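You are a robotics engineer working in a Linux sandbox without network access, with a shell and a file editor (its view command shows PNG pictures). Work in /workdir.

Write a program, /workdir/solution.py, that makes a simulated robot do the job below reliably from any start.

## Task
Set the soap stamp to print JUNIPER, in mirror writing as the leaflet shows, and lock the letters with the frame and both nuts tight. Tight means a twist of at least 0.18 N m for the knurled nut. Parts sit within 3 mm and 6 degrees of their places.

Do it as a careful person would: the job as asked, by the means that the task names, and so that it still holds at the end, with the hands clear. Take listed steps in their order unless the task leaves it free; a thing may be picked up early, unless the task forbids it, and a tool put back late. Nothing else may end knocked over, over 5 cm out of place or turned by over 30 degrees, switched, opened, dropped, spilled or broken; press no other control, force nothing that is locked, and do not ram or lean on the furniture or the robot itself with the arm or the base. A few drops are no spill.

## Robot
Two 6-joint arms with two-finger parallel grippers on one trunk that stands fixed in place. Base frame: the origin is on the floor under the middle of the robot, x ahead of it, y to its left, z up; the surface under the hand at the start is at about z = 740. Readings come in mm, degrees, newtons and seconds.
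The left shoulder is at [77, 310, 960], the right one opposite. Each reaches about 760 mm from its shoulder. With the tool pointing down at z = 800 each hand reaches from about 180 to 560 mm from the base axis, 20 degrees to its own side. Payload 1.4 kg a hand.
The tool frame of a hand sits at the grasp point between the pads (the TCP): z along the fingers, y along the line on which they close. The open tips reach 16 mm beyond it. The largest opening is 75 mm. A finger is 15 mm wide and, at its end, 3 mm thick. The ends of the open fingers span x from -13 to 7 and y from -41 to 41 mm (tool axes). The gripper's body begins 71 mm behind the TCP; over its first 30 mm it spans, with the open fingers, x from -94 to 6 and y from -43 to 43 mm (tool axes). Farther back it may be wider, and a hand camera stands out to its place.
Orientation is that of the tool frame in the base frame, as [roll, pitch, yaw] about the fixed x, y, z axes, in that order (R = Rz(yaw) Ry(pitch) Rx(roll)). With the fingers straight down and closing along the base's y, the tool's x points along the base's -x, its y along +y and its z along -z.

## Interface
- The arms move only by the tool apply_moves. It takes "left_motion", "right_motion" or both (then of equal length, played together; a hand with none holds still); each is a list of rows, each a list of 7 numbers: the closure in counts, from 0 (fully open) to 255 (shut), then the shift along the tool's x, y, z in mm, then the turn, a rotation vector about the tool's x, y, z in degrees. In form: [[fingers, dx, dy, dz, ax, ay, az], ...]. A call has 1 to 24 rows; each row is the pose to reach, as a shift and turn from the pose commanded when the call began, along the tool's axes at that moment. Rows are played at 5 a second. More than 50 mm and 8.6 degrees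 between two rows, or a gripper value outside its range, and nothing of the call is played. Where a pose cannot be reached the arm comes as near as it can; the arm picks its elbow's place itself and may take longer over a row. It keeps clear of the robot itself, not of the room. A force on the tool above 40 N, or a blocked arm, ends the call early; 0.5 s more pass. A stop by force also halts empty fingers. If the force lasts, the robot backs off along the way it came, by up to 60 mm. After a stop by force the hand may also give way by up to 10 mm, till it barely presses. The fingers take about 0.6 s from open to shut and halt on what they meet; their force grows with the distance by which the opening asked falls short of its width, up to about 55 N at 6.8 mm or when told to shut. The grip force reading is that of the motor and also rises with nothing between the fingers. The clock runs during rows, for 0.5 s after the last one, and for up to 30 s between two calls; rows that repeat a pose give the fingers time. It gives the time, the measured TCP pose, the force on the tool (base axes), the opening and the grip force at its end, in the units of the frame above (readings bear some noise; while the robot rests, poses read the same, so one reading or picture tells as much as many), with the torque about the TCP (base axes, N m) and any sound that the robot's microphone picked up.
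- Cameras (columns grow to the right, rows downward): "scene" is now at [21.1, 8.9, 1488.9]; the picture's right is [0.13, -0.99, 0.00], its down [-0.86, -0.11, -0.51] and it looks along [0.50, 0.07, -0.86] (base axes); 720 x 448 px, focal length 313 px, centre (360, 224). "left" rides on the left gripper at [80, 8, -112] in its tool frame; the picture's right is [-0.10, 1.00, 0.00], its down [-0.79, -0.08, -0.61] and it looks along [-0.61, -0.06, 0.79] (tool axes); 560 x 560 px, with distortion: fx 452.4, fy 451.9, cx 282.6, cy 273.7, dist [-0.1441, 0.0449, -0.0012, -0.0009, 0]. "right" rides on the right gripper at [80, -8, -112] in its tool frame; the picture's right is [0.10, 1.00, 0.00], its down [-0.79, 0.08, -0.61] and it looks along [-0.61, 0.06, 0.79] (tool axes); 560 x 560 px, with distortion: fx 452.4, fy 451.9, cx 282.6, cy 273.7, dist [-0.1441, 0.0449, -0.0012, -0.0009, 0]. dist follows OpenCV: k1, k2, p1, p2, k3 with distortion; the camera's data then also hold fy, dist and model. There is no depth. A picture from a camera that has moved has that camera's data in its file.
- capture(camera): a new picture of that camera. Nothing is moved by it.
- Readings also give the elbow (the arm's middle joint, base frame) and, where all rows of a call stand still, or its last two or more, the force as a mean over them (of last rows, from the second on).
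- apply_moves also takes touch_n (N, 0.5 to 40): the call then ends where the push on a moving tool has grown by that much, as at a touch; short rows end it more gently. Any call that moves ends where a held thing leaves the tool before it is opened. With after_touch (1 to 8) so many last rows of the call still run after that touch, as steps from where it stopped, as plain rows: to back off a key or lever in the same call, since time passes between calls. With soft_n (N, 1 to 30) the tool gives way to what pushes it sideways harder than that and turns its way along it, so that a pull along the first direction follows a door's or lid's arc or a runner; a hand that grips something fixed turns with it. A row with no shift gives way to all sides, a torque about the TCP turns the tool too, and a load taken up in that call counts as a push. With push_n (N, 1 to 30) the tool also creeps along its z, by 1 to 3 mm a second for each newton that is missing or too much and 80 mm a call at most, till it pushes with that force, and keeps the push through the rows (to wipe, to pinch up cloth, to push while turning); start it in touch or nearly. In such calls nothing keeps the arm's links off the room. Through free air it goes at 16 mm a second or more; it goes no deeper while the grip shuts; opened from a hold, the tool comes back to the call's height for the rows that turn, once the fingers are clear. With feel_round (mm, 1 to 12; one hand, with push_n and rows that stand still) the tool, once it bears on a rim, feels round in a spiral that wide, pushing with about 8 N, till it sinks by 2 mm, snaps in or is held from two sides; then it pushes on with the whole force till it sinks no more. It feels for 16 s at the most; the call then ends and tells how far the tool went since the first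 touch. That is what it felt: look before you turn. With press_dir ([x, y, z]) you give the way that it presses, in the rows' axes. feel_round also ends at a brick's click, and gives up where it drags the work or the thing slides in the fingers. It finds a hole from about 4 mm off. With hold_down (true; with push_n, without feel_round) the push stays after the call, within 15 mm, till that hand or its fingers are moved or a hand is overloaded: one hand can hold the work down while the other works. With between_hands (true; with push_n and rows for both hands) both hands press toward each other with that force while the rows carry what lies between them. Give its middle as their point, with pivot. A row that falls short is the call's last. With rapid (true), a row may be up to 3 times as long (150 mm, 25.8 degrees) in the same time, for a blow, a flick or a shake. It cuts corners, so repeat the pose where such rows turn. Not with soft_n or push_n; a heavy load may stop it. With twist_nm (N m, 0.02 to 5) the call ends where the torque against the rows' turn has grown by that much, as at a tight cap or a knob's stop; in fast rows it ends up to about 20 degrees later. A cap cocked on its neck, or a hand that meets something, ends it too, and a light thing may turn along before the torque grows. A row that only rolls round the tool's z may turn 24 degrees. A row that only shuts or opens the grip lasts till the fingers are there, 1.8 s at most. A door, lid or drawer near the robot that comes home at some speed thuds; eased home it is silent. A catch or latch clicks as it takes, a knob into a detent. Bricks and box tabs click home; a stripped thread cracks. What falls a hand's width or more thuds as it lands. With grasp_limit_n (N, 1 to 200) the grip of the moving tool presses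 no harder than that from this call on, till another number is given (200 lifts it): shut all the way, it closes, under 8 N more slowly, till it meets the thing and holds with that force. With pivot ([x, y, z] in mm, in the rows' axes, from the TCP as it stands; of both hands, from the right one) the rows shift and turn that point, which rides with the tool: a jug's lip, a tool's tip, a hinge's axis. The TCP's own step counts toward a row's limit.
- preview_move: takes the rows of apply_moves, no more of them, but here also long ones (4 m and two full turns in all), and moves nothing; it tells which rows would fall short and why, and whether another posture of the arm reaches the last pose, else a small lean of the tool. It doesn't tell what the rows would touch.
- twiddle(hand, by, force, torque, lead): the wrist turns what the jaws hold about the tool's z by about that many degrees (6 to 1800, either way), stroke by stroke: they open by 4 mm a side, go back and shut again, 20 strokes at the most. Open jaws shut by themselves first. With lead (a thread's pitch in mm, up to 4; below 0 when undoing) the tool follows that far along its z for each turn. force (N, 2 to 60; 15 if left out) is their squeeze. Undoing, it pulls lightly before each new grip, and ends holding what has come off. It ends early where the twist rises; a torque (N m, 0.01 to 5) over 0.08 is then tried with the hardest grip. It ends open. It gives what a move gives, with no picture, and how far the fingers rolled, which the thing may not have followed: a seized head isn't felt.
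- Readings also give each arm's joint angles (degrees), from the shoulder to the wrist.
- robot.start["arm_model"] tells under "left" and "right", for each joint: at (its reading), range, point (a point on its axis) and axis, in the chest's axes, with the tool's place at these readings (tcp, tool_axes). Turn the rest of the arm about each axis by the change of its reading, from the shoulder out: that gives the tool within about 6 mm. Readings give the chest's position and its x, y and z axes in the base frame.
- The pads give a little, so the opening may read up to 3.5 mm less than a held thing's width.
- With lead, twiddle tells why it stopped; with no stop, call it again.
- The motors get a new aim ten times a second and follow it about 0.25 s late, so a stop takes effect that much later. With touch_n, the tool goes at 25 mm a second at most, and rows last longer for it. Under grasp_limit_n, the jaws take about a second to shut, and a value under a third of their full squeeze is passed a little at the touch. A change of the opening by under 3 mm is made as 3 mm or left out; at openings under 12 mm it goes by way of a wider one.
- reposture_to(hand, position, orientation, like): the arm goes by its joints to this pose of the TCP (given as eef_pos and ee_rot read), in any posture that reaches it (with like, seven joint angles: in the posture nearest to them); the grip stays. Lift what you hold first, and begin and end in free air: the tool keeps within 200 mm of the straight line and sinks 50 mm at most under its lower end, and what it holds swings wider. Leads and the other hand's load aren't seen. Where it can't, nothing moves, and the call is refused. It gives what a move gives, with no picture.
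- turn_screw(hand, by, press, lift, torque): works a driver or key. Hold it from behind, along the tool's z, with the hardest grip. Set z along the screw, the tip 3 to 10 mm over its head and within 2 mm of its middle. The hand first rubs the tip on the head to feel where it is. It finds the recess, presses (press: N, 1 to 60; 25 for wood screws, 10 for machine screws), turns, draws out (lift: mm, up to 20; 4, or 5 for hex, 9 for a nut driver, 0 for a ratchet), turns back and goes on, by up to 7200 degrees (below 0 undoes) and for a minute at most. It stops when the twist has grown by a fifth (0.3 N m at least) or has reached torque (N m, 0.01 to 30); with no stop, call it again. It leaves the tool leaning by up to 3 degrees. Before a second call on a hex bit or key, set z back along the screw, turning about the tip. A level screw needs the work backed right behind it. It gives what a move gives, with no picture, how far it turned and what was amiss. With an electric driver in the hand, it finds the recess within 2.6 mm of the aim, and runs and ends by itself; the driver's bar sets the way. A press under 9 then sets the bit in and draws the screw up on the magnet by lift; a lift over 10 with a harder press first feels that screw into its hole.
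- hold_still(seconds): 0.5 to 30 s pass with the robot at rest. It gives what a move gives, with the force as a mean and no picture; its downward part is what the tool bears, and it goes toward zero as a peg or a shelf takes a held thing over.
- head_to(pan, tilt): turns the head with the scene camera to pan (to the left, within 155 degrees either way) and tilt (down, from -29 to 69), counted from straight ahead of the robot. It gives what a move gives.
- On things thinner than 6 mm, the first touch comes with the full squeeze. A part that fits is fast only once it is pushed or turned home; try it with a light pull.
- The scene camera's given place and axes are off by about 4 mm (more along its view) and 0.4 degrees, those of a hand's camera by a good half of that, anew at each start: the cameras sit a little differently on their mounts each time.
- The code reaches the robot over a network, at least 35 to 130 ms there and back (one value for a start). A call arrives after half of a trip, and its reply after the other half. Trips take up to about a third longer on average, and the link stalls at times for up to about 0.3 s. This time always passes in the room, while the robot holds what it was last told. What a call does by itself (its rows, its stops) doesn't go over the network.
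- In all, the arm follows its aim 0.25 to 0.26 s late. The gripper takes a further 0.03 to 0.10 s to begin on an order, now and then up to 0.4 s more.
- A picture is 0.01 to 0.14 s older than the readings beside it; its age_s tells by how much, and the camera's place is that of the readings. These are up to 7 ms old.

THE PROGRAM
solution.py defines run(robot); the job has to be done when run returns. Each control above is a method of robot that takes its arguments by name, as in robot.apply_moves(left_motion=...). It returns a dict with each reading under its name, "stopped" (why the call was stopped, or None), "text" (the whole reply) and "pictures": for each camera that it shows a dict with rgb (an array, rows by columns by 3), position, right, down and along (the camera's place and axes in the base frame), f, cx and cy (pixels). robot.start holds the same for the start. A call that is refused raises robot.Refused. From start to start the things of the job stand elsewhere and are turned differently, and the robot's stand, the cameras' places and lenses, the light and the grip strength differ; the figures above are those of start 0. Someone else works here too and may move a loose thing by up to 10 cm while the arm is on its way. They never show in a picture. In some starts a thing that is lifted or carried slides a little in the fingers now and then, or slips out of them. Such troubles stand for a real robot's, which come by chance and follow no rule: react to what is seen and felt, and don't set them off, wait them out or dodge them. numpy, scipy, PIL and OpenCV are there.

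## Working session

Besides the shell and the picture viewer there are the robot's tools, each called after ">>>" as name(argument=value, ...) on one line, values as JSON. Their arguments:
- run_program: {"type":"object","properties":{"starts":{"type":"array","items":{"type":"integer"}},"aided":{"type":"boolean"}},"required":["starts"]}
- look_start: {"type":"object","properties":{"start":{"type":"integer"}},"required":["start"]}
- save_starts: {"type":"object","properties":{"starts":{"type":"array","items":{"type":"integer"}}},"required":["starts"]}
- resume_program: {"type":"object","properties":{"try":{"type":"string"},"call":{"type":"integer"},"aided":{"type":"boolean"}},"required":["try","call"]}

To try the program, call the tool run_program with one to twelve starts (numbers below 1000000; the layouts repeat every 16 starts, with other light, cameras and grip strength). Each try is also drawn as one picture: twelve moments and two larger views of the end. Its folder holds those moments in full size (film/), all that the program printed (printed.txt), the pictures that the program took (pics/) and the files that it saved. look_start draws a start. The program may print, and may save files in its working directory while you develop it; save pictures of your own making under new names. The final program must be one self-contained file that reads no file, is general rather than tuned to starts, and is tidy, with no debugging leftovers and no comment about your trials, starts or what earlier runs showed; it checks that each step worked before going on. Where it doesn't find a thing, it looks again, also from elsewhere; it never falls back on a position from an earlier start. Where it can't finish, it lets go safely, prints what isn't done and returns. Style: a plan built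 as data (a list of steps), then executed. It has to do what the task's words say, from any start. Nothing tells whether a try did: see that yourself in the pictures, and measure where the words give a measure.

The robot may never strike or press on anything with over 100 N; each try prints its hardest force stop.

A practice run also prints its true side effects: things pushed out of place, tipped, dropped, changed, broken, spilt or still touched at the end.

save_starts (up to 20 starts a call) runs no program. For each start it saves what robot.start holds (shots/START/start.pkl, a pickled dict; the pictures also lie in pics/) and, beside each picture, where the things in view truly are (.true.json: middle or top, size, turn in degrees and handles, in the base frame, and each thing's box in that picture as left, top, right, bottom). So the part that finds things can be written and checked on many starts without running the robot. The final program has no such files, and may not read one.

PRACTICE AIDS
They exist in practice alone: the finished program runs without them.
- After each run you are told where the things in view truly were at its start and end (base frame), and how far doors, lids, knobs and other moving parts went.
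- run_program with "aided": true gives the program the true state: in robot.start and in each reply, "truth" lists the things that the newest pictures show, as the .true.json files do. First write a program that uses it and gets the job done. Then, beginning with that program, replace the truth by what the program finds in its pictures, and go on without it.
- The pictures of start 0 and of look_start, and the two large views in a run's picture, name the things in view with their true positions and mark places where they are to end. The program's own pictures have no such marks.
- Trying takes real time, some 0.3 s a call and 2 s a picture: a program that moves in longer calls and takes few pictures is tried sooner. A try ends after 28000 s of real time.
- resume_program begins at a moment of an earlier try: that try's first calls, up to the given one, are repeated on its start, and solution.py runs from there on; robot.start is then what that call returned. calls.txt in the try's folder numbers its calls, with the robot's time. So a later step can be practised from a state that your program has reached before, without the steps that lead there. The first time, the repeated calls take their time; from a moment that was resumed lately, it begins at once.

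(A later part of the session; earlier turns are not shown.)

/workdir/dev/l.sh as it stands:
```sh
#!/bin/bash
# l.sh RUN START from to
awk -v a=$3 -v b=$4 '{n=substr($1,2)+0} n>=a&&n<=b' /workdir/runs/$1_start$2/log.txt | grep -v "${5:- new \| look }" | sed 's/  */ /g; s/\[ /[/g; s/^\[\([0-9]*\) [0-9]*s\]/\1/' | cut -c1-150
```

>>> run_program(starts=[3,7,9,12,13,1,4,8,10,14,15], aided=true)

```text
start 3: the program ran to its end; ended at 1533 s after 743 calls; force stops 0; side effects: none; picture: runs/027_start3/film.png
truly, at the start (base frame, mm): type holder middle [574.0, 161.0, 760.0], turned -93.0 degrees; letter j type block middle [447.0, 136.0, 760.0], turned 171.0 degrees; letter u type block middle [423.0, 3.0, 760.0], turned 81.0 degrees; letter n type block middle [468.0, 282.0, 760.0], turned -52.0 degrees; letter i type block middle [399.0, -42.0, 760.0], turned -161.0 degrees; letter p type block middle [381.0, 193.0, 752.0], turned 1.0 degrees; letter e type block middle [482.0, -81.0, 751.0], turned 176.0 degrees; letter r type block middle [425.0, 304.0, 760.0], turned 96.0 degrees; locking frame middle [486.0, 140.0, 759.0], turned -90.0 degrees; knurled nut middle [478.0, 376.0, 750.0], turned 60.0 degrees; knurled nut middle [414.0, 43.0, 758.0], turned 23.0 degrees; face cloth middle [511.0, 490.0, 760.0], its own corners [[598.0, 525.0, 772.0], [522.0, 450.0, 742.0], [586.0, 447.0, 747.0], [394.0, 587.0, 750.0]], 28% lying open; letter l type block middle [419.0, 99.0, 760.0], turned -90.0 degrees; letter a type block middle [419.0, 222.0, 760.0], turned -90.0 degrees; type board middle [455.0, 140.0, 747.0], turned -90.0 degrees; gift tray middle [565.0, -220.0, 754.0], turned -90.0 degrees
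truly, at the end (base frame, mm): type holder middle [554.0, 163.0, 760.0], turned -95.0 degrees; letter j type block middle [550.0, 126.0, 766.0], turned -95.0 degrees; letter u type block middle [551.0, 138.0, 766.0], turned -95.0 degrees; letter n type block middle [552.0, 150.0, 766.0], turned 85.0 degrees; letter i type block middle [553.0, 162.0, 766.0], turned -95.0 degrees; letter p type block middle [554.0, 174.0, 766.0], turned -95.0 degrees; letter e type block middle [555.0, 186.0, 766.0], turned -95.0 degrees; letter r type block middle [556.0, 198.0, 766.0], turned -95.0 degrees; locking frame middle [553.0, 162.0, 764.0], turned -95.0 degrees; knurled nut middle [548.0, 95.0, 778.0], turned 13.0 degrees; knurled nut middle [559.0, 230.0, 778.0], turned 45.0 degrees; new lavender soap bar middle [373.0, -664.0, 770.0], turned -1.0 degrees; face cloth middle [511.0, 490.0, 760.0], its own corners [[598.0, 525.0, 772.0], [522.0, 450.0, 742.0], [586.0, 447.0, 747.0], [394.0, 587.0, 750.0]], 28% lying open; new lavender soap bar middle [370.0, -721.0, 770.0], turned 1.0 degrees; letter a type block middle [419.0, 222.0, 760.0], turned -90.0 degrees; new lavender soap bar middle [373.0, -778.0, 770.0], turned 0.0 degrees
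The stamp is set to JUNIPER and locked.

start 7: the program ran to its end; ended at 1366 s after 616 calls; force stops 0; side effects: none; picture: runs/027_start7/film.png
truly, at the start (base frame, mm): type holder middle [526.0, -41.0, 760.0], turned -91.0 degrees; letter j type block middle [488.0, 105.0, 746.0], turned 156.0 degrees; letter u type block middle [480.0, -199.0, 756.0], turned -103.0 degrees; letter n type block middle [412.0, 170.0, 760.0], turned -12.0 degrees; letter i type block middle [334.0, -5.0, 752.0], turned -12.0 degrees; letter p type block middle [355.0, 195.0, 746.0], turned 105.0 degrees; letter e type block middle [391.0, -6.0, 760.0], turned -25.0 degrees; letter r type block middle [417.0, -167.0, 760.0], turned -34.0 degrees; locking frame middle [436.0, -10.0, 759.0], turned -90.0 degrees; knurled nut middle [394.0, 125.0, 758.0], turned -123.0 degrees; knurled nut middle [412.0, -215.0, 750.0], turned 168.0 degrees; face cloth middle [461.0, 340.0, 760.0], its own corners [[548.0, 375.0, 772.0], [472.0, 300.0, 742.0], [536.0, 297.0, 747.0], [345.0, 437.0, 750.0]], 28% lying open; letter l type block middle [369.0, -51.0, 760.0], turned -90.0 degrees; type board middle [405.0, -10.0, 747.0], turned -90.0 degrees; letter a type block middle [369.0, 72.0, 760.0], turned -90.0 degrees; guest soap middle [606.0, 405.0, 752.0], turned -87.0 degrees
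truly, at the end (base frame, mm): type holder middle [525.0, -41.0, 760.0], turned -92.0 degrees; letter j type block middle [524.0, -78.0, 766.0], turned -92.0 degrees; letter u type block middle [524.0, -66.0, 766.0], turned -92.0 degrees; letter n type block middle [524.0, -54.0, 766.0], turned -92.0 degrees; letter i type block middle [525.0, -42.0, 766.0], turned 88.0 degrees; letter p type block middle [525.0, -30.0, 766.0], turned -92.0 degrees; letter e type block middle [526.0, -18.0, 766.0], turned -92.0 degrees; letter r type block middle [526.0, -4.0, 766.0], turned -93.0 degrees; locking frame middle [524.0, -42.0, 764.0], turned -92.0 degrees; knurled nut middle [523.0, -109.0, 778.0], turned -104.0 degrees; knurled nut middle [527.0, 27.0, 778.0], turned -11.0 degrees; face cloth middle [461.0, 340.0, 760.0], its own corners [[548.0, 375.0, 772.0], [472.0, 300.0, 742.0], [536.0, 297.0, 747.0], [345.0, 437.0, 750.0]], 28% lying open; gift tray middle [515.0, -370.0, 754.0], turned -90.0 degrees; guest soap middle [606.0, 405.0, 752.0], turned -87.0 degrees; new lavender soap bar middle [323.0, -814.0, 770.0], turned -1.0 degrees; slatted soap dish middle [612.0, 293.0, 749.0], turned -90.0 degrees
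The stamp is set to JUNIPER and locked.

start 9: the program ran to its end; ended at 1704 s after 836 calls; force stops 0; side effects: none; picture: runs/027_start9/film.png
truly, at the start (base frame, mm): type holder middle [635.0, 62.0, 760.0], turned -88.0 degrees; letter j type block middle [432.0, 100.0, 752.0], turned -94.0 degrees; letter u type block middle [579.0, -88.0, 756.0], turned -63.0 degrees; letter n type block middle [514.0, 274.0, 752.0], turned -3.0 degrees; letter i type block middle [452.0, -132.0, 760.0], turned -173.0 degrees; letter p type block middle [469.0, 204.0, 760.0], turned -90.0 degrees; letter e type block middle [563.0, 218.0, 760.0], turned 41.0 degrees; letter r type block middle [424.0, 23.0, 746.0], turned 170.0 degrees; locking frame middle [536.0, 40.0, 759.0], turned -90.0 degrees; knurled nut middle [485.0, 80.0, 758.0], turned -19.0 degrees; knurled nut middle [407.0, -85.0, 750.0], turned -68.0 degrees; letter l type block middle [469.0, -1.0, 760.0], turned -90.0 degrees; type board middle [505.0, 40.0, 747.0], turned -90.0 degrees; letter a type block middle [469.0, 122.0, 760.0], turned -90.0 degrees; face cloth middle [561.0, 390.0, 760.0], its own corners [[648.0, 425.0, 772.0], [572.0, 350.0, 742.0], [636.0, 347.0, 747.0], [445.0, 487.0, 750.0]], 28% lying open; gift tray middle [615.0, -320.0, 754.0], turned -90.0 degrees
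truly, at the end (base frame, mm): type holder middle [593.0, 62.0, 760.0], turned -86.0 degrees; letter j type block middle [595.0, 25.0, 766.0], turned -86.0 degrees; letter u type block middle [594.0, 37.0, 766.0], turned -86.0 degrees; letter n type block middle [593.0, 49.0, 766.0], turned 94.0 degrees; letter i type block middle [593.0, 61.0, 766.0], turned 94.0 degrees; letter p type block middle [592.0, 73.0, 766.0], turned -86.0 degrees; letter e type block middle [591.0, 85.0, 766.0], turned -87.0 degrees; letter r type block middle [590.0, 99.0, 766.0], turned -87.0 degrees; locking frame middle [592.0, 62.0, 764.0], turned -86.0 degrees; knurled nut middle [589.0, 130.0, 778.0], turned -140.0 degrees; knurled nut middle [597.0, -5.0, 778.0], turned 90.0 degrees; face cloth middle [561.0, 390.0, 760.0], its own corners [[648.0, 425.0, 772.0], [572.0, 350.0, 742.0], [636.0, 347.0, 747.0], [445.0, 487.0, 750.0]], 28% lying open; new lavender soap bar middle [423.0, -764.0, 770.0], turned -1.0 degrees; gift tray middle [615.0, -320.0, 754.0], turned -90.0 degrees; new lavender soap bar middle [420.0, -821.0, 770.0], turned 1.0 degrees
The stamp is set to JUNIPER and locked.

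start 12: the program ran to its end; ended at 1253 s after 604 calls; force stops 0; side effects: none; picture: runs/027_start12/film.png
truly, at the start (base frame, mm): type holder middle [424.0, 14.0, 760.0], turned 85.0 degrees; letter j type block middle [283.0, 244.0, 756.0], turned -147.0 degrees; letter u type block middle [232.0, -55.0, 752.0], turned -30.0 degrees; letter n type block middle [311.0, -118.0, 760.0], turned 171.0 degrees; letter i type block middle [378.0, -116.0, 752.0], turned -97.0 degrees; letter p type block middle [229.0, 166.0, 746.0], turned 125.0 degrees; letter e type block middle [269.0, -42.0, 760.0], turned -90.0 degrees; letter r type block middle [212.0, 77.0, 751.0], turned 93.0 degrees; locking frame middle [336.0, 40.0, 759.0], turned -90.0 degrees; knurled nut middle [379.0, 142.0, 752.0], turned 87.0 degrees; knurled nut middle [361.0, -161.0, 750.0], turned 52.0 degrees; face cloth middle [361.0, 390.0, 760.0], its own corners [[448.0, 425.0, 772.0], [372.0, 350.0, 742.0], [436.0, 347.0, 747.0], [245.0, 487.0, 750.0]], 28% lying open; gift tray middle [415.0, -320.0, 754.0], turned -90.0 degrees; letter l type block middle [269.0, -1.0, 760.0], turned -90.0 degrees; type board middle [305.0, 40.0, 747.0], turned -90.0 degrees; guest soap middle [506.0, 455.0, 752.0], turned -87.0 degrees
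truly, at the end (base frame, mm): type holder middle [424.0, 14.0, 760.0], turned 85.0 degrees; letter j type block middle [427.0, 51.0, 766.0], turned 85.0 degrees; letter u type block middle [426.0, 39.0, 766.0], turned 85.0 degrees; letter n type block middle [425.0, 27.0, 766.0], turned 85.0 degrees; letter i type block middle [424.0, 15.0, 766.0], turned -95.0 degrees; letter p type block middle [423.0, 3.0, 766.0], turned 85.0 degrees; letter e type block middle [422.0, -9.0, 766.0], turned 85.0 degrees; letter r type block middle [421.0, -21.0, 766.0], turned 85.0 degrees; locking frame middle [425.0, 15.0, 764.0], turned -95.0 degrees; knurled nut middle [430.0, 82.0, 778.0], turned 67.0 degrees; knurled nut middle [417.0, -53.0, 778.0], turned 111.0 degrees; face cloth middle [361.0, 390.0, 760.0], its own corners [[448.0, 425.0, 772.0], [372.0, 350.0, 742.0], [437.0, 348.0, 747.0], [244.0, 487.0, 750.0]], 29% lying open; gift tray middle [415.0, -320.0, 754.0], turned -90.0 degrees; guest soap middle [506.0, 455.0, 752.0], turned -87.0 degrees; slatted soap dish middle [512.0, 343.0, 749.0], turned -90.0 degrees; guest soap middle [581.0, 455.0, 752.0], turned -92.0 degrees
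The stamp is set to JUNIPER and locked.

start 13: the program ran to its end; ended at 1500 s after 742 calls; force stops 0; side effects: none; picture: runs/027_start13/film.png
truly, at the start (base frame, mm): type holder middle [579.0, 119.0, 760.0], turned -95.0 degrees; letter j type block middle [413.0, 308.0, 746.0], turned 118.0 degrees; letter u type block middle [534.0, -62.0, 746.0], turned 138.0 degrees; letter n type block middle [378.0, 231.0, 746.0], turned -36.0 degrees; letter i type block middle [499.0, -94.0, 760.0], turned 163.0 degrees; letter p type block middle [483.0, 271.0, 760.0], turned -52.0 degrees; letter e type block middle [370.0, -12.0, 746.0], turned -152.0 degrees; letter r type block middle [382.0, 281.0, 752.0], turned 170.0 degrees; locking frame middle [486.0, 90.0, 759.0], turned -90.0 degrees; knurled nut middle [503.0, 226.0, 758.0], turned -11.0 degrees; knurled nut middle [483.0, -50.0, 758.0], turned 90.0 degrees; letter l type block middle [419.0, 49.0, 760.0], turned -90.0 degrees; face cloth middle [511.0, 440.0, 760.0], its own corners [[598.0, 475.0, 772.0], [522.0, 400.0, 742.0], [586.0, 397.0, 747.0], [394.0, 537.0, 750.0]], 28% lying open; type board middle [455.0, 90.0, 747.0], turned -90.0 degrees; gift tray middle [565.0, -270.0, 754.0], turned -90.0 degrees; letter a type block middle [419.0, 172.0, 760.0], turned -90.0 degrees
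truly, at the end (base frame, mm): type holder middle [565.0, 122.0, 760.0], turned -89.0 degrees; letter j type block middle [566.0, 85.0, 766.0], turned -89.0 degrees; letter u type block middle [566.0, 97.0, 766.0], turned -89.0 degrees; letter n type block middle [566.0, 109.0, 766.0], turned -89.0 degrees; letter i type block middle [565.0, 121.0, 766.0], turned 91.0 degrees; letter p type block middle [565.0, 133.0, 766.0], turned -89.0 degrees; letter e type block middle [564.0, 145.0, 766.0], turned -89.0 degrees; letter r type block middle [564.0, 160.0, 766.0], turned -89.0 degrees; locking frame middle [565.0, 123.0, 764.0], turned -89.0 degrees; knurled nut middle [567.0, 55.0, 778.0], turned 97.0 degrees; knurled nut middle [564.0, 190.0, 778.0], turned 160.0 degrees; face cloth middle [511.0, 440.0, 760.0], its own corners [[598.0, 475.0, 772.0], [522.0, 400.0, 742.0], [586.0, 397.0, 747.0], [394.0, 537.0, 750.0]], 28% lying open; new lavender soap bar middle [373.0, -714.0, 770.0], turned -1.0 degrees; letter a type block middle [419.0, 172.0, 760.0], turned -90.0 degrees; new lavender soap bar middle [370.0, -771.0, 770.0], turned 1.0 degrees; gift tray middle [565.0, -270.0, 754.0], turned -90.0 degrees
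The stamp is set to JUNIPER and locked.

start 1: the program ran to its end; ended at 1467 s after 742 calls; force stops 0; side effects: none; picture: runs/027_start1/film.png
truly, at the start (base frame, mm): type holder middle [581.0, 46.0, 760.0], turned -90.0 degrees; letter j type block middle [530.0, 73.0, 752.0], turned -178.0 degrees; letter u type block middle [480.0, -137.0, 760.0], turned 94.0 degrees; letter n type block middle [366.0, 221.0, 746.0], turned 166.0 degrees; letter i type block middle [443.0, -86.0, 760.0], turned -156.0 degrees; letter p type block middle [528.0, 193.0, 756.0], turned 97.0 degrees; letter e type block middle [419.0, -42.0, 760.0], turned -90.0 degrees; letter r type block middle [376.0, 85.0, 746.0], turned 171.0 degrees; locking frame middle [486.0, 40.0, 759.0], turned -90.0 degrees; knurled nut middle [498.0, 240.0, 751.0], turned -173.0 degrees; knurled nut middle [434.0, 69.0, 758.0], turned 94.0 degrees; letter a type block middle [419.0, 122.0, 760.0], turned -90.0 degrees; letter l type block middle [419.0, -1.0, 760.0], turned -90.0 degrees; type board middle [455.0, 40.0, 747.0], turned -90.0 degrees; face cloth middle [511.0, 390.0, 760.0], its own corners [[598.0, 425.0, 772.0], [522.0, 350.0, 742.0], [586.0, 347.0, 747.0], [394.0, 487.0, 750.0]], 28% lying open; gift tray middle [565.0, -320.0, 754.0], turned -90.0 degrees
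truly, at the end (base frame, mm): type holder middle [554.0, 45.0, 760.0], turned -91.0 degrees; letter j type block middle [553.0, 8.0, 766.0], turned -91.0 degrees; letter u type block middle [553.0, 20.0, 766.0], turned -91.0 degrees; letter n type block middle [554.0, 32.0, 766.0], turned 89.0 degrees; letter i type block middle [554.0, 44.0, 766.0], turned 89.0 degrees; letter p type block middle [554.0, 56.0, 766.0], turned -91.0 degrees; letter e type block middle [554.0, 68.0, 766.0], turned -91.0 degrees; letter r type block middle [555.0, 82.0, 766.0], turned -92.0 degrees; locking frame middle [554.0, 44.0, 764.0], turned -92.0 degrees; knurled nut middle [553.0, -23.0, 778.0], turned 37.0 degrees; knurled nut middle [556.0, 113.0, 778.0], turned -166.0 degrees; face cloth middle [511.0, 390.0, 760.0], its own corners [[598.0, 425.0, 772.0], [522.0, 350.0, 742.0], [586.0, 347.0, 747.0], [394.0, 487.0, 750.0]], 29% lying open; new lavender soap bar middle [373.0, -764.0, 770.0], turned -1.0 degrees; gift tray middle [565.0, -320.0, 754.0], turned -90.0 degrees; letter a type block middle [419.0, 122.0, 760.0], turned -90.0 degrees; guest soap middle [656.0, 455.0, 752.0], turned -87.0 degrees
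The stamp is set to JUNIPER and locked.

start 4: the program ran to its end; ended at 1169 s after 560 calls; force stops 0; side effects: none; picture: runs/027_start4/film.png
truly, at the start (base frame, mm): type holder middle [530.0, 213.0, 760.0], turned -96.0 degrees; letter j type block middle [334.0, 173.0, 752.0], turned 2.0 degrees; letter u type block middle [388.0, -65.0, 746.0], turned -10.0 degrees; letter n type block middle [383.0, 344.0, 752.0], turned 151.0 degrees; letter i type block middle [489.0, -18.0, 746.0], turned -164.0 degrees; letter p type block middle [373.0, 269.0, 760.0], turned -178.0 degrees; letter e type block middle [454.0, 30.0, 760.0], turned 119.0 degrees; letter r type block middle [422.0, 265.0, 760.0], turned 63.0 degrees; locking frame middle [436.0, 140.0, 759.0], turned -90.0 degrees; knurled nut middle [334.0, 22.0, 750.0], turned 9.0 degrees; knurled nut middle [428.0, -14.0, 758.0], turned 75.0 degrees; letter a type block middle [369.0, 222.0, 760.0], turned -90.0 degrees; letter l type block middle [369.0, 99.0, 760.0], turned -90.0 degrees; type board middle [405.0, 140.0, 747.0], turned -90.0 degrees; new lavender soap bar middle [323.0, -664.0, 770.0], turned -1.0 degrees; new lavender soap bar middle [320.0, -721.0, 770.0], turned 1.0 degrees
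truly, at the end (base frame, mm): type holder middle [529.0, 213.0, 760.0], turned -96.0 degrees; letter j type block middle [525.0, 176.0, 766.0], turned -96.0 degrees; letter u type block middle [526.0, 188.0, 766.0], turned -96.0 degrees; letter n type block middle [527.0, 200.0, 766.0], turned -96.0 degrees; letter i type block middle [528.0, 212.0, 766.0], turned 84.0 degrees; letter p type block middle [530.0, 224.0, 766.0], turned -96.0 degrees; letter e type block middle [531.0, 236.0, 766.0], turned -96.0 degrees; letter r type block middle [532.0, 248.0, 766.0], turned -96.0 degrees; locking frame middle [528.0, 213.0, 764.0], turned 84.0 degrees; knurled nut middle [536.0, 281.0, 778.0], turned 154.0 degrees; knurled nut middle [522.0, 146.0, 778.0], turned 28.0 degrees; new lavender soap bar middle [323.0, -664.0, 770.0], turned -1.0 degrees; face cloth middle [461.0, 490.0, 760.0], its own corners [[548.0, 525.0, 772.0], [472.0, 450.0, 742.0], [536.0, 447.0, 747.0], [344.0, 587.0, 750.0]], 28% lying open; new lavender soap bar middle [320.0, -721.0, 770.0], turned 1.0 degrees; date sign middle [445.0, -690.0, 770.0], turned -90.0 degrees; letter a type block middle [369.0, 222.0, 760.0], turned -90.0 degrees
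The stamp is set to JUNIPER and locked.

start 8: the program ran to its end; ended at 1080 s after 523 calls; force stops 0; side effects: none; picture: runs/027_start8/film.png
truly, at the start (base frame, mm): type holder middle [463.0, 41.0, 760.0], turned -88.0 degrees; letter j type block middle [280.0, 226.0, 746.0], turned -60.0 degrees; letter u type block middle [345.0, -99.0, 760.0], turned -175.0 degrees; letter n type block middle [382.0, 241.0, 752.0], turned 124.0 degrees; letter i type block middle [302.0, -105.0, 760.0], turned 84.0 degrees; letter p type block middle [316.0, 133.0, 760.0], turned -103.0 degrees; letter e type block middle [322.0, 55.0, 760.0], turned 119.0 degrees; letter r type block middle [428.0, 220.0, 752.0], turned 54.0 degrees; locking frame middle [374.0, 21.0, 759.0], turned -89.0 degrees; knurled nut middle [369.0, 161.0, 758.0], turned 91.0 degrees; knurled nut middle [387.0, -119.0, 758.0], turned 87.0 degrees; letter a type block middle [306.0, 102.0, 760.0], turned -89.0 degrees; type board middle [343.0, 20.0, 747.0], turned -89.0 degrees; letter l type block middle [308.0, -21.0, 760.0], turned -89.0 degrees; face cloth middle [411.0, 390.0, 760.0], its own corners [[498.0, 425.0, 772.0], [422.0, 350.0, 742.0], [486.0, 347.0, 747.0], [295.0, 487.0, 750.0]], 28% lying open; gift tray middle [465.0, -320.0, 754.0], turned -90.0 degrees
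truly, at the end (base frame, mm): type holder middle [462.0, 41.0, 760.0], turned -89.0 degrees; letter j type block middle [463.0, 4.0, 766.0], turned -89.0 degrees; letter u type block middle [463.0, 16.0, 766.0], turned -89.0 degrees; letter n type block middle [462.0, 28.0, 766.0], turned 91.0 degrees; letter i type block middle [462.0, 40.0, 766.0], turned 91.0 degrees; letter p type block middle [462.0, 52.0, 766.0], turned -89.0 degrees; letter e type block middle [461.0, 64.0, 766.0], turned -89.0 degrees; letter r type block middle [461.0, 78.0, 766.0], turned -89.0 degrees; locking frame middle [461.0, 42.0, 764.0], turned -89.0 degrees; knurled nut middle [461.0, 109.0, 778.0], turned -61.0 degrees; knurled nut middle [464.0, -27.0, 778.0], turned -169.0 degrees; face cloth middle [411.0, 390.0, 760.0], its own corners [[498.0, 425.0, 772.0], [422.0, 350.0, 742.0], [486.0, 347.0, 747.0], [295.0, 487.0, 750.0]], 28% lying open; gift tray middle [465.0, -320.0, 754.0], turned -90.0 degrees; new lavender soap bar middle [273.0, -764.0, 770.0], turned -1.0 degrees; guest soap middle [556.0, 455.0, 752.0], turned -87.0 degrees; slatted soap dish middle [562.0, 343.0, 749.0], turned -90.0 degrees
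The stamp is set to JUNIPER and locked.

start 10: the program ran to its end; ended at 1110 s after 530 calls; force stops 0; side effects: none; picture: runs/027_start10/film.png
truly, at the start (base frame, mm): type holder middle [430.0, -47.0, 760.0], turned 86.0 degrees; letter j type block middle [285.0, 172.0, 760.0], turned -144.0 degrees; letter u type block middle [259.0, -113.0, 760.0], turned -4.0 degrees; letter n type block middle [284.0, 241.0, 752.0], turned 73.0 degrees; letter i type block middle [308.0, -138.0, 760.0], turned 151.0 degrees; letter p type block middle [336.0, 257.0, 746.0], turned 21.0 degrees; letter e type block middle [380.0, 204.0, 752.0], turned -178.0 degrees; letter r type block middle [363.0, -139.0, 760.0], turned 16.0 degrees; locking frame middle [336.0, 40.0, 759.0], turned -90.0 degrees; knurled nut middle [344.0, -73.0, 758.0], turned 9.0 degrees; knurled nut middle [245.0, -165.0, 750.0], turned -175.0 degrees; letter a type block middle [269.0, 122.0, 760.0], turned -90.0 degrees; letter l type block middle [269.0, -1.0, 760.0], turned -90.0 degrees; type board middle [305.0, 40.0, 747.0], turned -90.0 degrees; gift tray middle [415.0, -320.0, 754.0], turned -90.0 degrees; leaflet middle [578.0, 40.0, 873.0], turned -90.0 degrees
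truly, at the end (base frame, mm): type holder middle [430.0, -47.0, 760.0], turned 86.0 degrees; letter j type block middle [433.0, -10.0, 766.0], turned 86.0 degrees; letter u type block middle [431.0, -22.0, 766.0], turned 86.0 degrees; letter n type block middle [430.0, -34.0, 766.0], turned -94.0 degrees; letter i type block middle [429.0, -46.0, 766.0], turned 86.0 degrees; letter p type block middle [429.0, -58.0, 766.0], turned 86.0 degrees; letter e type block middle [428.0, -70.0, 766.0], turned 85.0 degrees; letter r type block middle [427.0, -84.0, 766.0], turned 85.0 degrees; locking frame middle [430.0, -46.0, 764.0], turned -95.0 degrees; knurled nut middle [435.0, 21.0, 778.0], turned -124.0 degrees; knurled nut middle [424.0, -115.0, 778.0], turned -59.0 degrees; face cloth middle [361.0, 390.0, 760.0], its own corners [[448.0, 425.0, 772.0], [372.0, 350.0, 742.0], [437.0, 347.0, 747.0], [244.0, 487.0, 750.0]], 29% lying open; gift tray middle [415.0, -320.0, 754.0], turned -90.0 degrees; guest soap middle [506.0, 455.0, 752.0], turned -87.0 degrees; slatted soap dish middle [512.0, 343.0, 749.0], turned -90.0 degrees; guest soap middle [581.0, 455.0, 752.0], turned -92.0 degrees
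The stamp is set to JUNIPER and locked.

start 14: the program ran to its end; ended at 1116 s after 543 calls; force stops 0; side effects: none; picture: runs/027_start14/film.png
truly, at the start (base frame, mm): type holder middle [513.0, 27.0, 760.0], turned -88.0 degrees; letter j type block middle [330.0, 94.0, 752.0], turned 69.0 degrees; letter u type block middle [332.0, -118.0, 752.0], turned -97.0 degrees; letter n type block middle [331.0, -3.0, 752.0], turned -54.0 degrees; letter i type block middle [407.0, -193.0, 760.0], turned -157.0 degrees; letter p type block middle [389.0, 121.0, 760.0], turned -76.0 degrees; letter e type block middle [328.0, -155.0, 746.0], turned -39.0 degrees; letter r type block middle [346.0, 167.0, 760.0], turned 130.0 degrees; locking frame middle [436.0, -10.0, 759.0], turned -90.0 degrees; knurled nut middle [476.0, 184.0, 750.0], turned -44.0 degrees; knurled nut middle [450.0, -177.0, 758.0], turned -128.0 degrees; letter l type block middle [369.0, -51.0, 760.0], turned -90.0 degrees; face cloth middle [461.0, 340.0, 760.0], its own corners [[548.0, 375.0, 772.0], [472.0, 300.0, 742.0], [536.0, 297.0, 747.0], [345.0, 437.0, 750.0]], 28% lying open; type board middle [405.0, -10.0, 747.0], turned -90.0 degrees; letter a type block middle [369.0, 72.0, 760.0], turned -90.0 degrees; gift tray middle [515.0, -370.0, 754.0], turned -90.0 degrees
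truly, at the end (base frame, mm): type holder middle [512.0, 27.0, 760.0], turned -88.0 degrees; letter j type block middle [513.0, -10.0, 766.0], turned -88.0 degrees; letter u type block middle [513.0, 2.0, 766.0], turned -88.0 degrees; letter n type block middle [512.0, 14.0, 766.0], turned -88.0 degrees; letter i type block middle [512.0, 26.0, 766.0], turned -88.0 degrees; letter p type block middle [511.0, 38.0, 766.0], turned -88.0 degrees; letter e type block middle [511.0, 50.0, 766.0], turned -88.0 degrees; letter r type block middle [511.0, 63.0, 766.0], turned -88.0 degrees; locking frame middle [512.0, 26.0, 764.0], turned -89.0 degrees; knurled nut middle [514.0, -41.0, 778.0], turned -59.0 degrees; knurled nut middle [510.0, 95.0, 778.0], turned 74.0 degrees; face cloth middle [461.0, 340.0, 760.0], its own corners [[548.0, 375.0, 772.0], [472.0, 300.0, 742.0], [536.0, 297.0, 747.0], [345.0, 437.0, 750.0]], 28% lying open; gift tray middle [515.0, -370.0, 754.0], turned -90.0 degrees; guest soap middle [606.0, 405.0, 752.0], turned -87.0 degrees; new lavender soap bar middle [323.0, -814.0, 770.0], turned -1.0 degrees; slatted soap dish middle [612.0, 293.0, 749.0], turned -90.0 degrees
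The stamp is set to JUNIPER and locked.

start 15: the program ran to its end; ended at 1019 s after 475 calls; force stops 0; side effects: type nut0 is still touched; picture: runs/027_start15/film.png
truly, at the start (base frame, mm): type holder middle [466.0, 220.0, 760.0], turned -91.0 degrees; letter j type block middle [369.0, 319.0, 760.0], turned 143.0 degrees; letter u type block middle [341.0, -10.0, 746.0], turned 111.0 degrees; letter n type block middle [327.0, 199.0, 760.0], turned -18.0 degrees; letter i type block middle [372.0, 45.0, 760.0], turned -175.0 degrees; letter p type block middle [298.0, 350.0, 760.0], turned -169.0 degrees; letter e type block middle [344.0, 105.0, 760.0], turned 15.0 degrees; letter r type block middle [359.0, 413.0, 746.0], turned 32.0 degrees; locking frame middle [388.0, 199.0, 759.0], turned -90.0 degrees; knurled nut middle [465.0, 374.0, 750.0], turned 102.0 degrees; knurled nut middle [281.0, 103.0, 750.0], turned 15.0 degrees; letter a type block middle [321.0, 281.0, 760.0], turned -90.0 degrees; letter l type block middle [321.0, 158.0, 760.0], turned -90.0 degrees; type board middle [357.0, 199.0, 747.0], turned -90.0 degrees; gift tray middle [465.0, -170.0, 754.0], turned -90.0 degrees; leaflet middle [627.0, 182.0, 873.0], turned -88.0 degrees
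truly, at the end (base frame, mm): type holder middle [466.0, 220.0, 760.0], turned -91.0 degrees; letter j type block middle [465.0, 182.0, 766.0], turned -91.0 degrees; letter e type block middle [466.0, 242.0, 766.0], turned -91.0 degrees; letter r type block middle [467.0, 257.0, 766.0], turned -91.0 degrees; locking frame middle [466.0, 219.0, 764.0], turned -91.0 degrees; knurled nut middle [462.0, 358.0, 811.0], turned 100.0 degrees; knurled nut middle [468.0, 288.0, 778.0], turned 85.0 degrees; letter a type block middle [321.0, 281.0, 760.0], turned -90.0 degrees; slatted soap dish middle [562.0, 493.0, 749.0], turned -90.0 degrees; type board middle [357.0, 199.0, 747.0], turned -90.0 degrees; face cloth middle [411.0, 540.0, 760.0], its own corners [[498.0, 575.0, 772.0], [422.0, 500.0, 742.0], [487.0, 498.0, 747.0], [295.0, 637.0, 750.0]], 29% lying open; leaflet middle [627.0, 182.0, 873.0], turned -88.0 degrees; nail brush middle [639.0, 490.0, 753.0], turned -4.0 degrees; letter l type block middle [321.0, 158.0, 760.0], turned -90.0 degrees; new lavender soap bar middle [273.0, -614.0, 770.0], turned -1.0 degrees; guest soap middle [556.0, 605.0, 752.0], turned -87.0 degrees
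Not done: start the second nut; run the second nut down; make the second nut snug; tighten the first nut; tighten the second nut; try the first nut once more; inspect the stamp; take the hands away
```

```bash
cd /workdir && dev/l.sh 027 15 430 480 | tail -50; for s in 3 7 9 12 13 1 4 8 10 14 15; do echo "== $s"; grep -h "SETBACK\|PICK FAILED\|CRASH\|TIGHT\|END" runs/027_start$s/log.txt | cut -c1-150; done
```

```text
437 pick nut [465.8 374.5 747.9] tilt 180 left blind 1.0 [0. -0. 9.5] 25.4 lean 37 [369.9 345.1 760.5 69.3 69.3 -69.3]
445 lost nut [466.3 375.4 747.9]
445 PICK FAILED 74.8
445 pick nut [457.4 345.4 748.4] tilt 177 left blind 0.9 [0. -0. 9.5] 25.4 lean 35 [358.4 346.1 760.5 69.3 -69.3 69.3]
450 lost P [367. 497.4 756.7]
453 picked 23.2
453 SETBACK there is no place to set it down
453 PRINT start the second nut: there is no place to set it down
455 SETBACK there is no place to set it down
455 PRINT start the second nut: there is no place to set it down
457 SETBACK there is no place to set it down
457 PRINT start the second nut: there is no place to set it down
459 SETBACK there is no place to set it down
459 PRINT start the second nut: there is no place to set it down
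461 SETBACK there is no place to set it down
461 PRINT start the second nut: there is no place to set it down
463 SETBACK there is no place to set it down
463 PRINT start the second nut: there is no place to set it down
465 SETBACK there is no place to set it down
465 PRINT take the hands away: there is no place to set it down
467 SETBACK there is no place to set it down
467 PRINT take the hands away: there is no place to set it down
469 SETBACK there is no place to set it down
469 PRINT take the hands away: there is no place to set it down
471 SETBACK there is no place to set it down
471 PRINT take the hands away: there is no place to set it down
473 SETBACK there is no place to set it down
473 PRINT take the hands away: there is no place to set it down
475 SETBACK there is no place to set it down
475 PRINT take the hands away: there is no place to set it down
475 PRINT Not done: start the second nut; run the second nut down; make the second nut snug; tighten the first nut; tighten the second nut; try the fi
475 END cpu 162
== 3
[487 1066s]   PICK FAILED 74.9
[492 1082s] SETBACK the left arm stopped: left hand out of reach, approached as far as the arm can
[494 1086s] SETBACK the left arm stopped: left hand out of reach, approached as far as the arm can
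[530 1168s]   PICK FAILED 74.9
[664 1433s] TIGHT 1 16 6 15 15 16 14 27 13 18 16 17 17 21 18 24 20
[700 1472s] TIGHT -1 26 18 21 20 28 27 21 28 23 20 28 35 24 30 38 27 26 27 39 35 38 36 40 41
[722 1499s] TIGHT 1 13 9 26 35 33 35 37 39 44 36 39 43 45
[739 1522s] TIGHT -1 9 -4 33 30 16 21 24 42 55
[743 1533s] END cpu 236
== 7
[534 1232s] TIGHT 1 20 2 13 13 13 21 15 13 16 18 14 17 13 18 20 19 26 13 21 21
[575 1286s] TIGHT -1 30 19 18 21 25 19 22 21 31 22 27 21 39 28 35 28 39 39 37 37 51 39 42 45
[596 1321s] TIGHT 1 10 7 32 33 33 36 37 35 50 41
[610 1348s] TIGHT -1 5 -1 29 61 53
[616 1366s] END cpu 166
== 9
[748 1574s] TIGHT 1 6 10 17 14 28 23
[790 1624s] TIGHT -1 30 14 16 16 12 18 21 19 19 21 21 21 23 27 22 25 37 29 39 31 36 35 46 57
[804 1651s] TIGHT 1 5 0 11 41 44
[831 1688s] TIGHT -1 17 5 26 34 34 37 43 28 27 18 20 12 5 20 21 40 46
[836 1704s] END cpu 230
== 12
[514 1124s] TIGHT 1 4 3 20 22
[559 1177s] TIGHT -1 33 19 20 14 22 20 19 26 28 28 22 26 25 30 32 28 35 38 36 36 40 39 49 40
[585 1212s] TIGHT 1 16 -3 27 30 28 32 27 33 28 37 40 37 37 34 47 40
[600 1239s] TIGHT -1 5 4 33 43 53
[604 1253s] END cpu 185
== 13
[659 1397s] TIGHT 1 16 7 10 12 18 25 16 19 17 16 16 15 23 15 20 22
[701 1443s] TIGHT -1 31 19 25 21 23 31 27 18 35 28 34 34 30 32 30 44 30 33 39 36 43 38 53 41
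[725 1470s] TIGHT 1 15 2 29 46 31 38 53 38 27 29 31 23 28 41 42
[738 1489s] TIGHT -1 5 -2 34 43 46
[742 1500s] END cpu 190
== 1
[655 1340s] TIGHT 1 15 -5 17 12 28 2 15 29 12 12 16 14 14 24 26
[691 1387s] TIGHT -1 24 10 17 31 24 24 20 22 23 26 25 32 31 31 28 30 29 40 34 33 43 38 52 42
[722 1427s] TIGHT 1 19 0 39 17 17 47 23 34 37 22 31 27 36 37 29 34 38 43 46
[738 1455s] TIGHT -1 7 -4 6 12 29 44 47
[742 1467s] END cpu 193
== 4
[488 1065s] TIGHT 1 13 5 7 16 23 17 26 15 23 18 14 28 25
[520 1106s] TIGHT -1 22 8 19 20 23 14 22 24 28 23 30 24 35 24 39 32 35 38 33 36 41 45
[543 1137s] TIGHT 1 14 9 20 25 27 34 30 42 38 29 23 34 48 44
[556 1157s] TIGHT -1 5 1 24 47 43
[560 1169s] END cpu 142
== 8
[434 945s] TIGHT 1 6 4 15 17 26 24
[479 1001s] TIGHT -1 33 17 15 23 30 35 33 23 36 23 38 24 29 30 31 27 24 23 41 36 39 38 44 44
[502 1035s] TIGHT 1 13 -1 18 30 34 30 36 34 31 46 39 45 41
[518 1062s] TIGHT -1 7 -5 -8 14 30 40 46
[523 1080s] END cpu 142
== 10
[445 977s] TIGHT 1 11 1 18 15 18 19 15 17 19 23 22
[486 1031s] TIGHT -1 28 19 20 16 24 21 20 24 23 26 27 27 42 24 28 35 46 27 43 38 45 39 40 42
[510 1067s] TIGHT 1 14 1 6 1 32 37 38 34 42 32 45 39 40 51
[526 1097s] TIGHT -1 6 -10 42 39 45 41
[530 1110s] END cpu 141
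== 14
[456 978s] TIGHT 1 15 7 19 20 15 14 14 12 16 27 15 15 15 30 21
[501 1035s] TIGHT -1 32 24 22 20 25 18 20 22 26 23 23 23 37 32 29 31 39 34 42 34 37 37 44 41
[524 1071s] TIGHT 1 12 1 -8 13 27 30 30 25 40 21 44 40
[538 1096s] TIGHT -1 5 -3 30 55 55
[543 1116s] END cpu 143
== 15
[445 964s]   PICK FAILED 74.8
[453 988s] SETBACK there is no place to set it down
[455 992s] SETBACK there is no place to set it down
[457 994s] SETBACK there is no place to set it down
[459 997s] SETBACK there is no place to set it down
[461 1000s] SETBACK there is no place to set it down
[463 1002s] SETBACK there is no place to set it down
[465 1005s] SETBACK there is no place to set it down
[467 1008s] SETBACK there is no place to set it down
[469 1010s] SETBACK there is no place to set it down
[471 1013s] SETBACK there is no place to set it down
[473 1016s] SETBACK there is no place to set it down
[475 1019s] SETBACK there is no place to set it down
[475 1019s] END cpu 162
```

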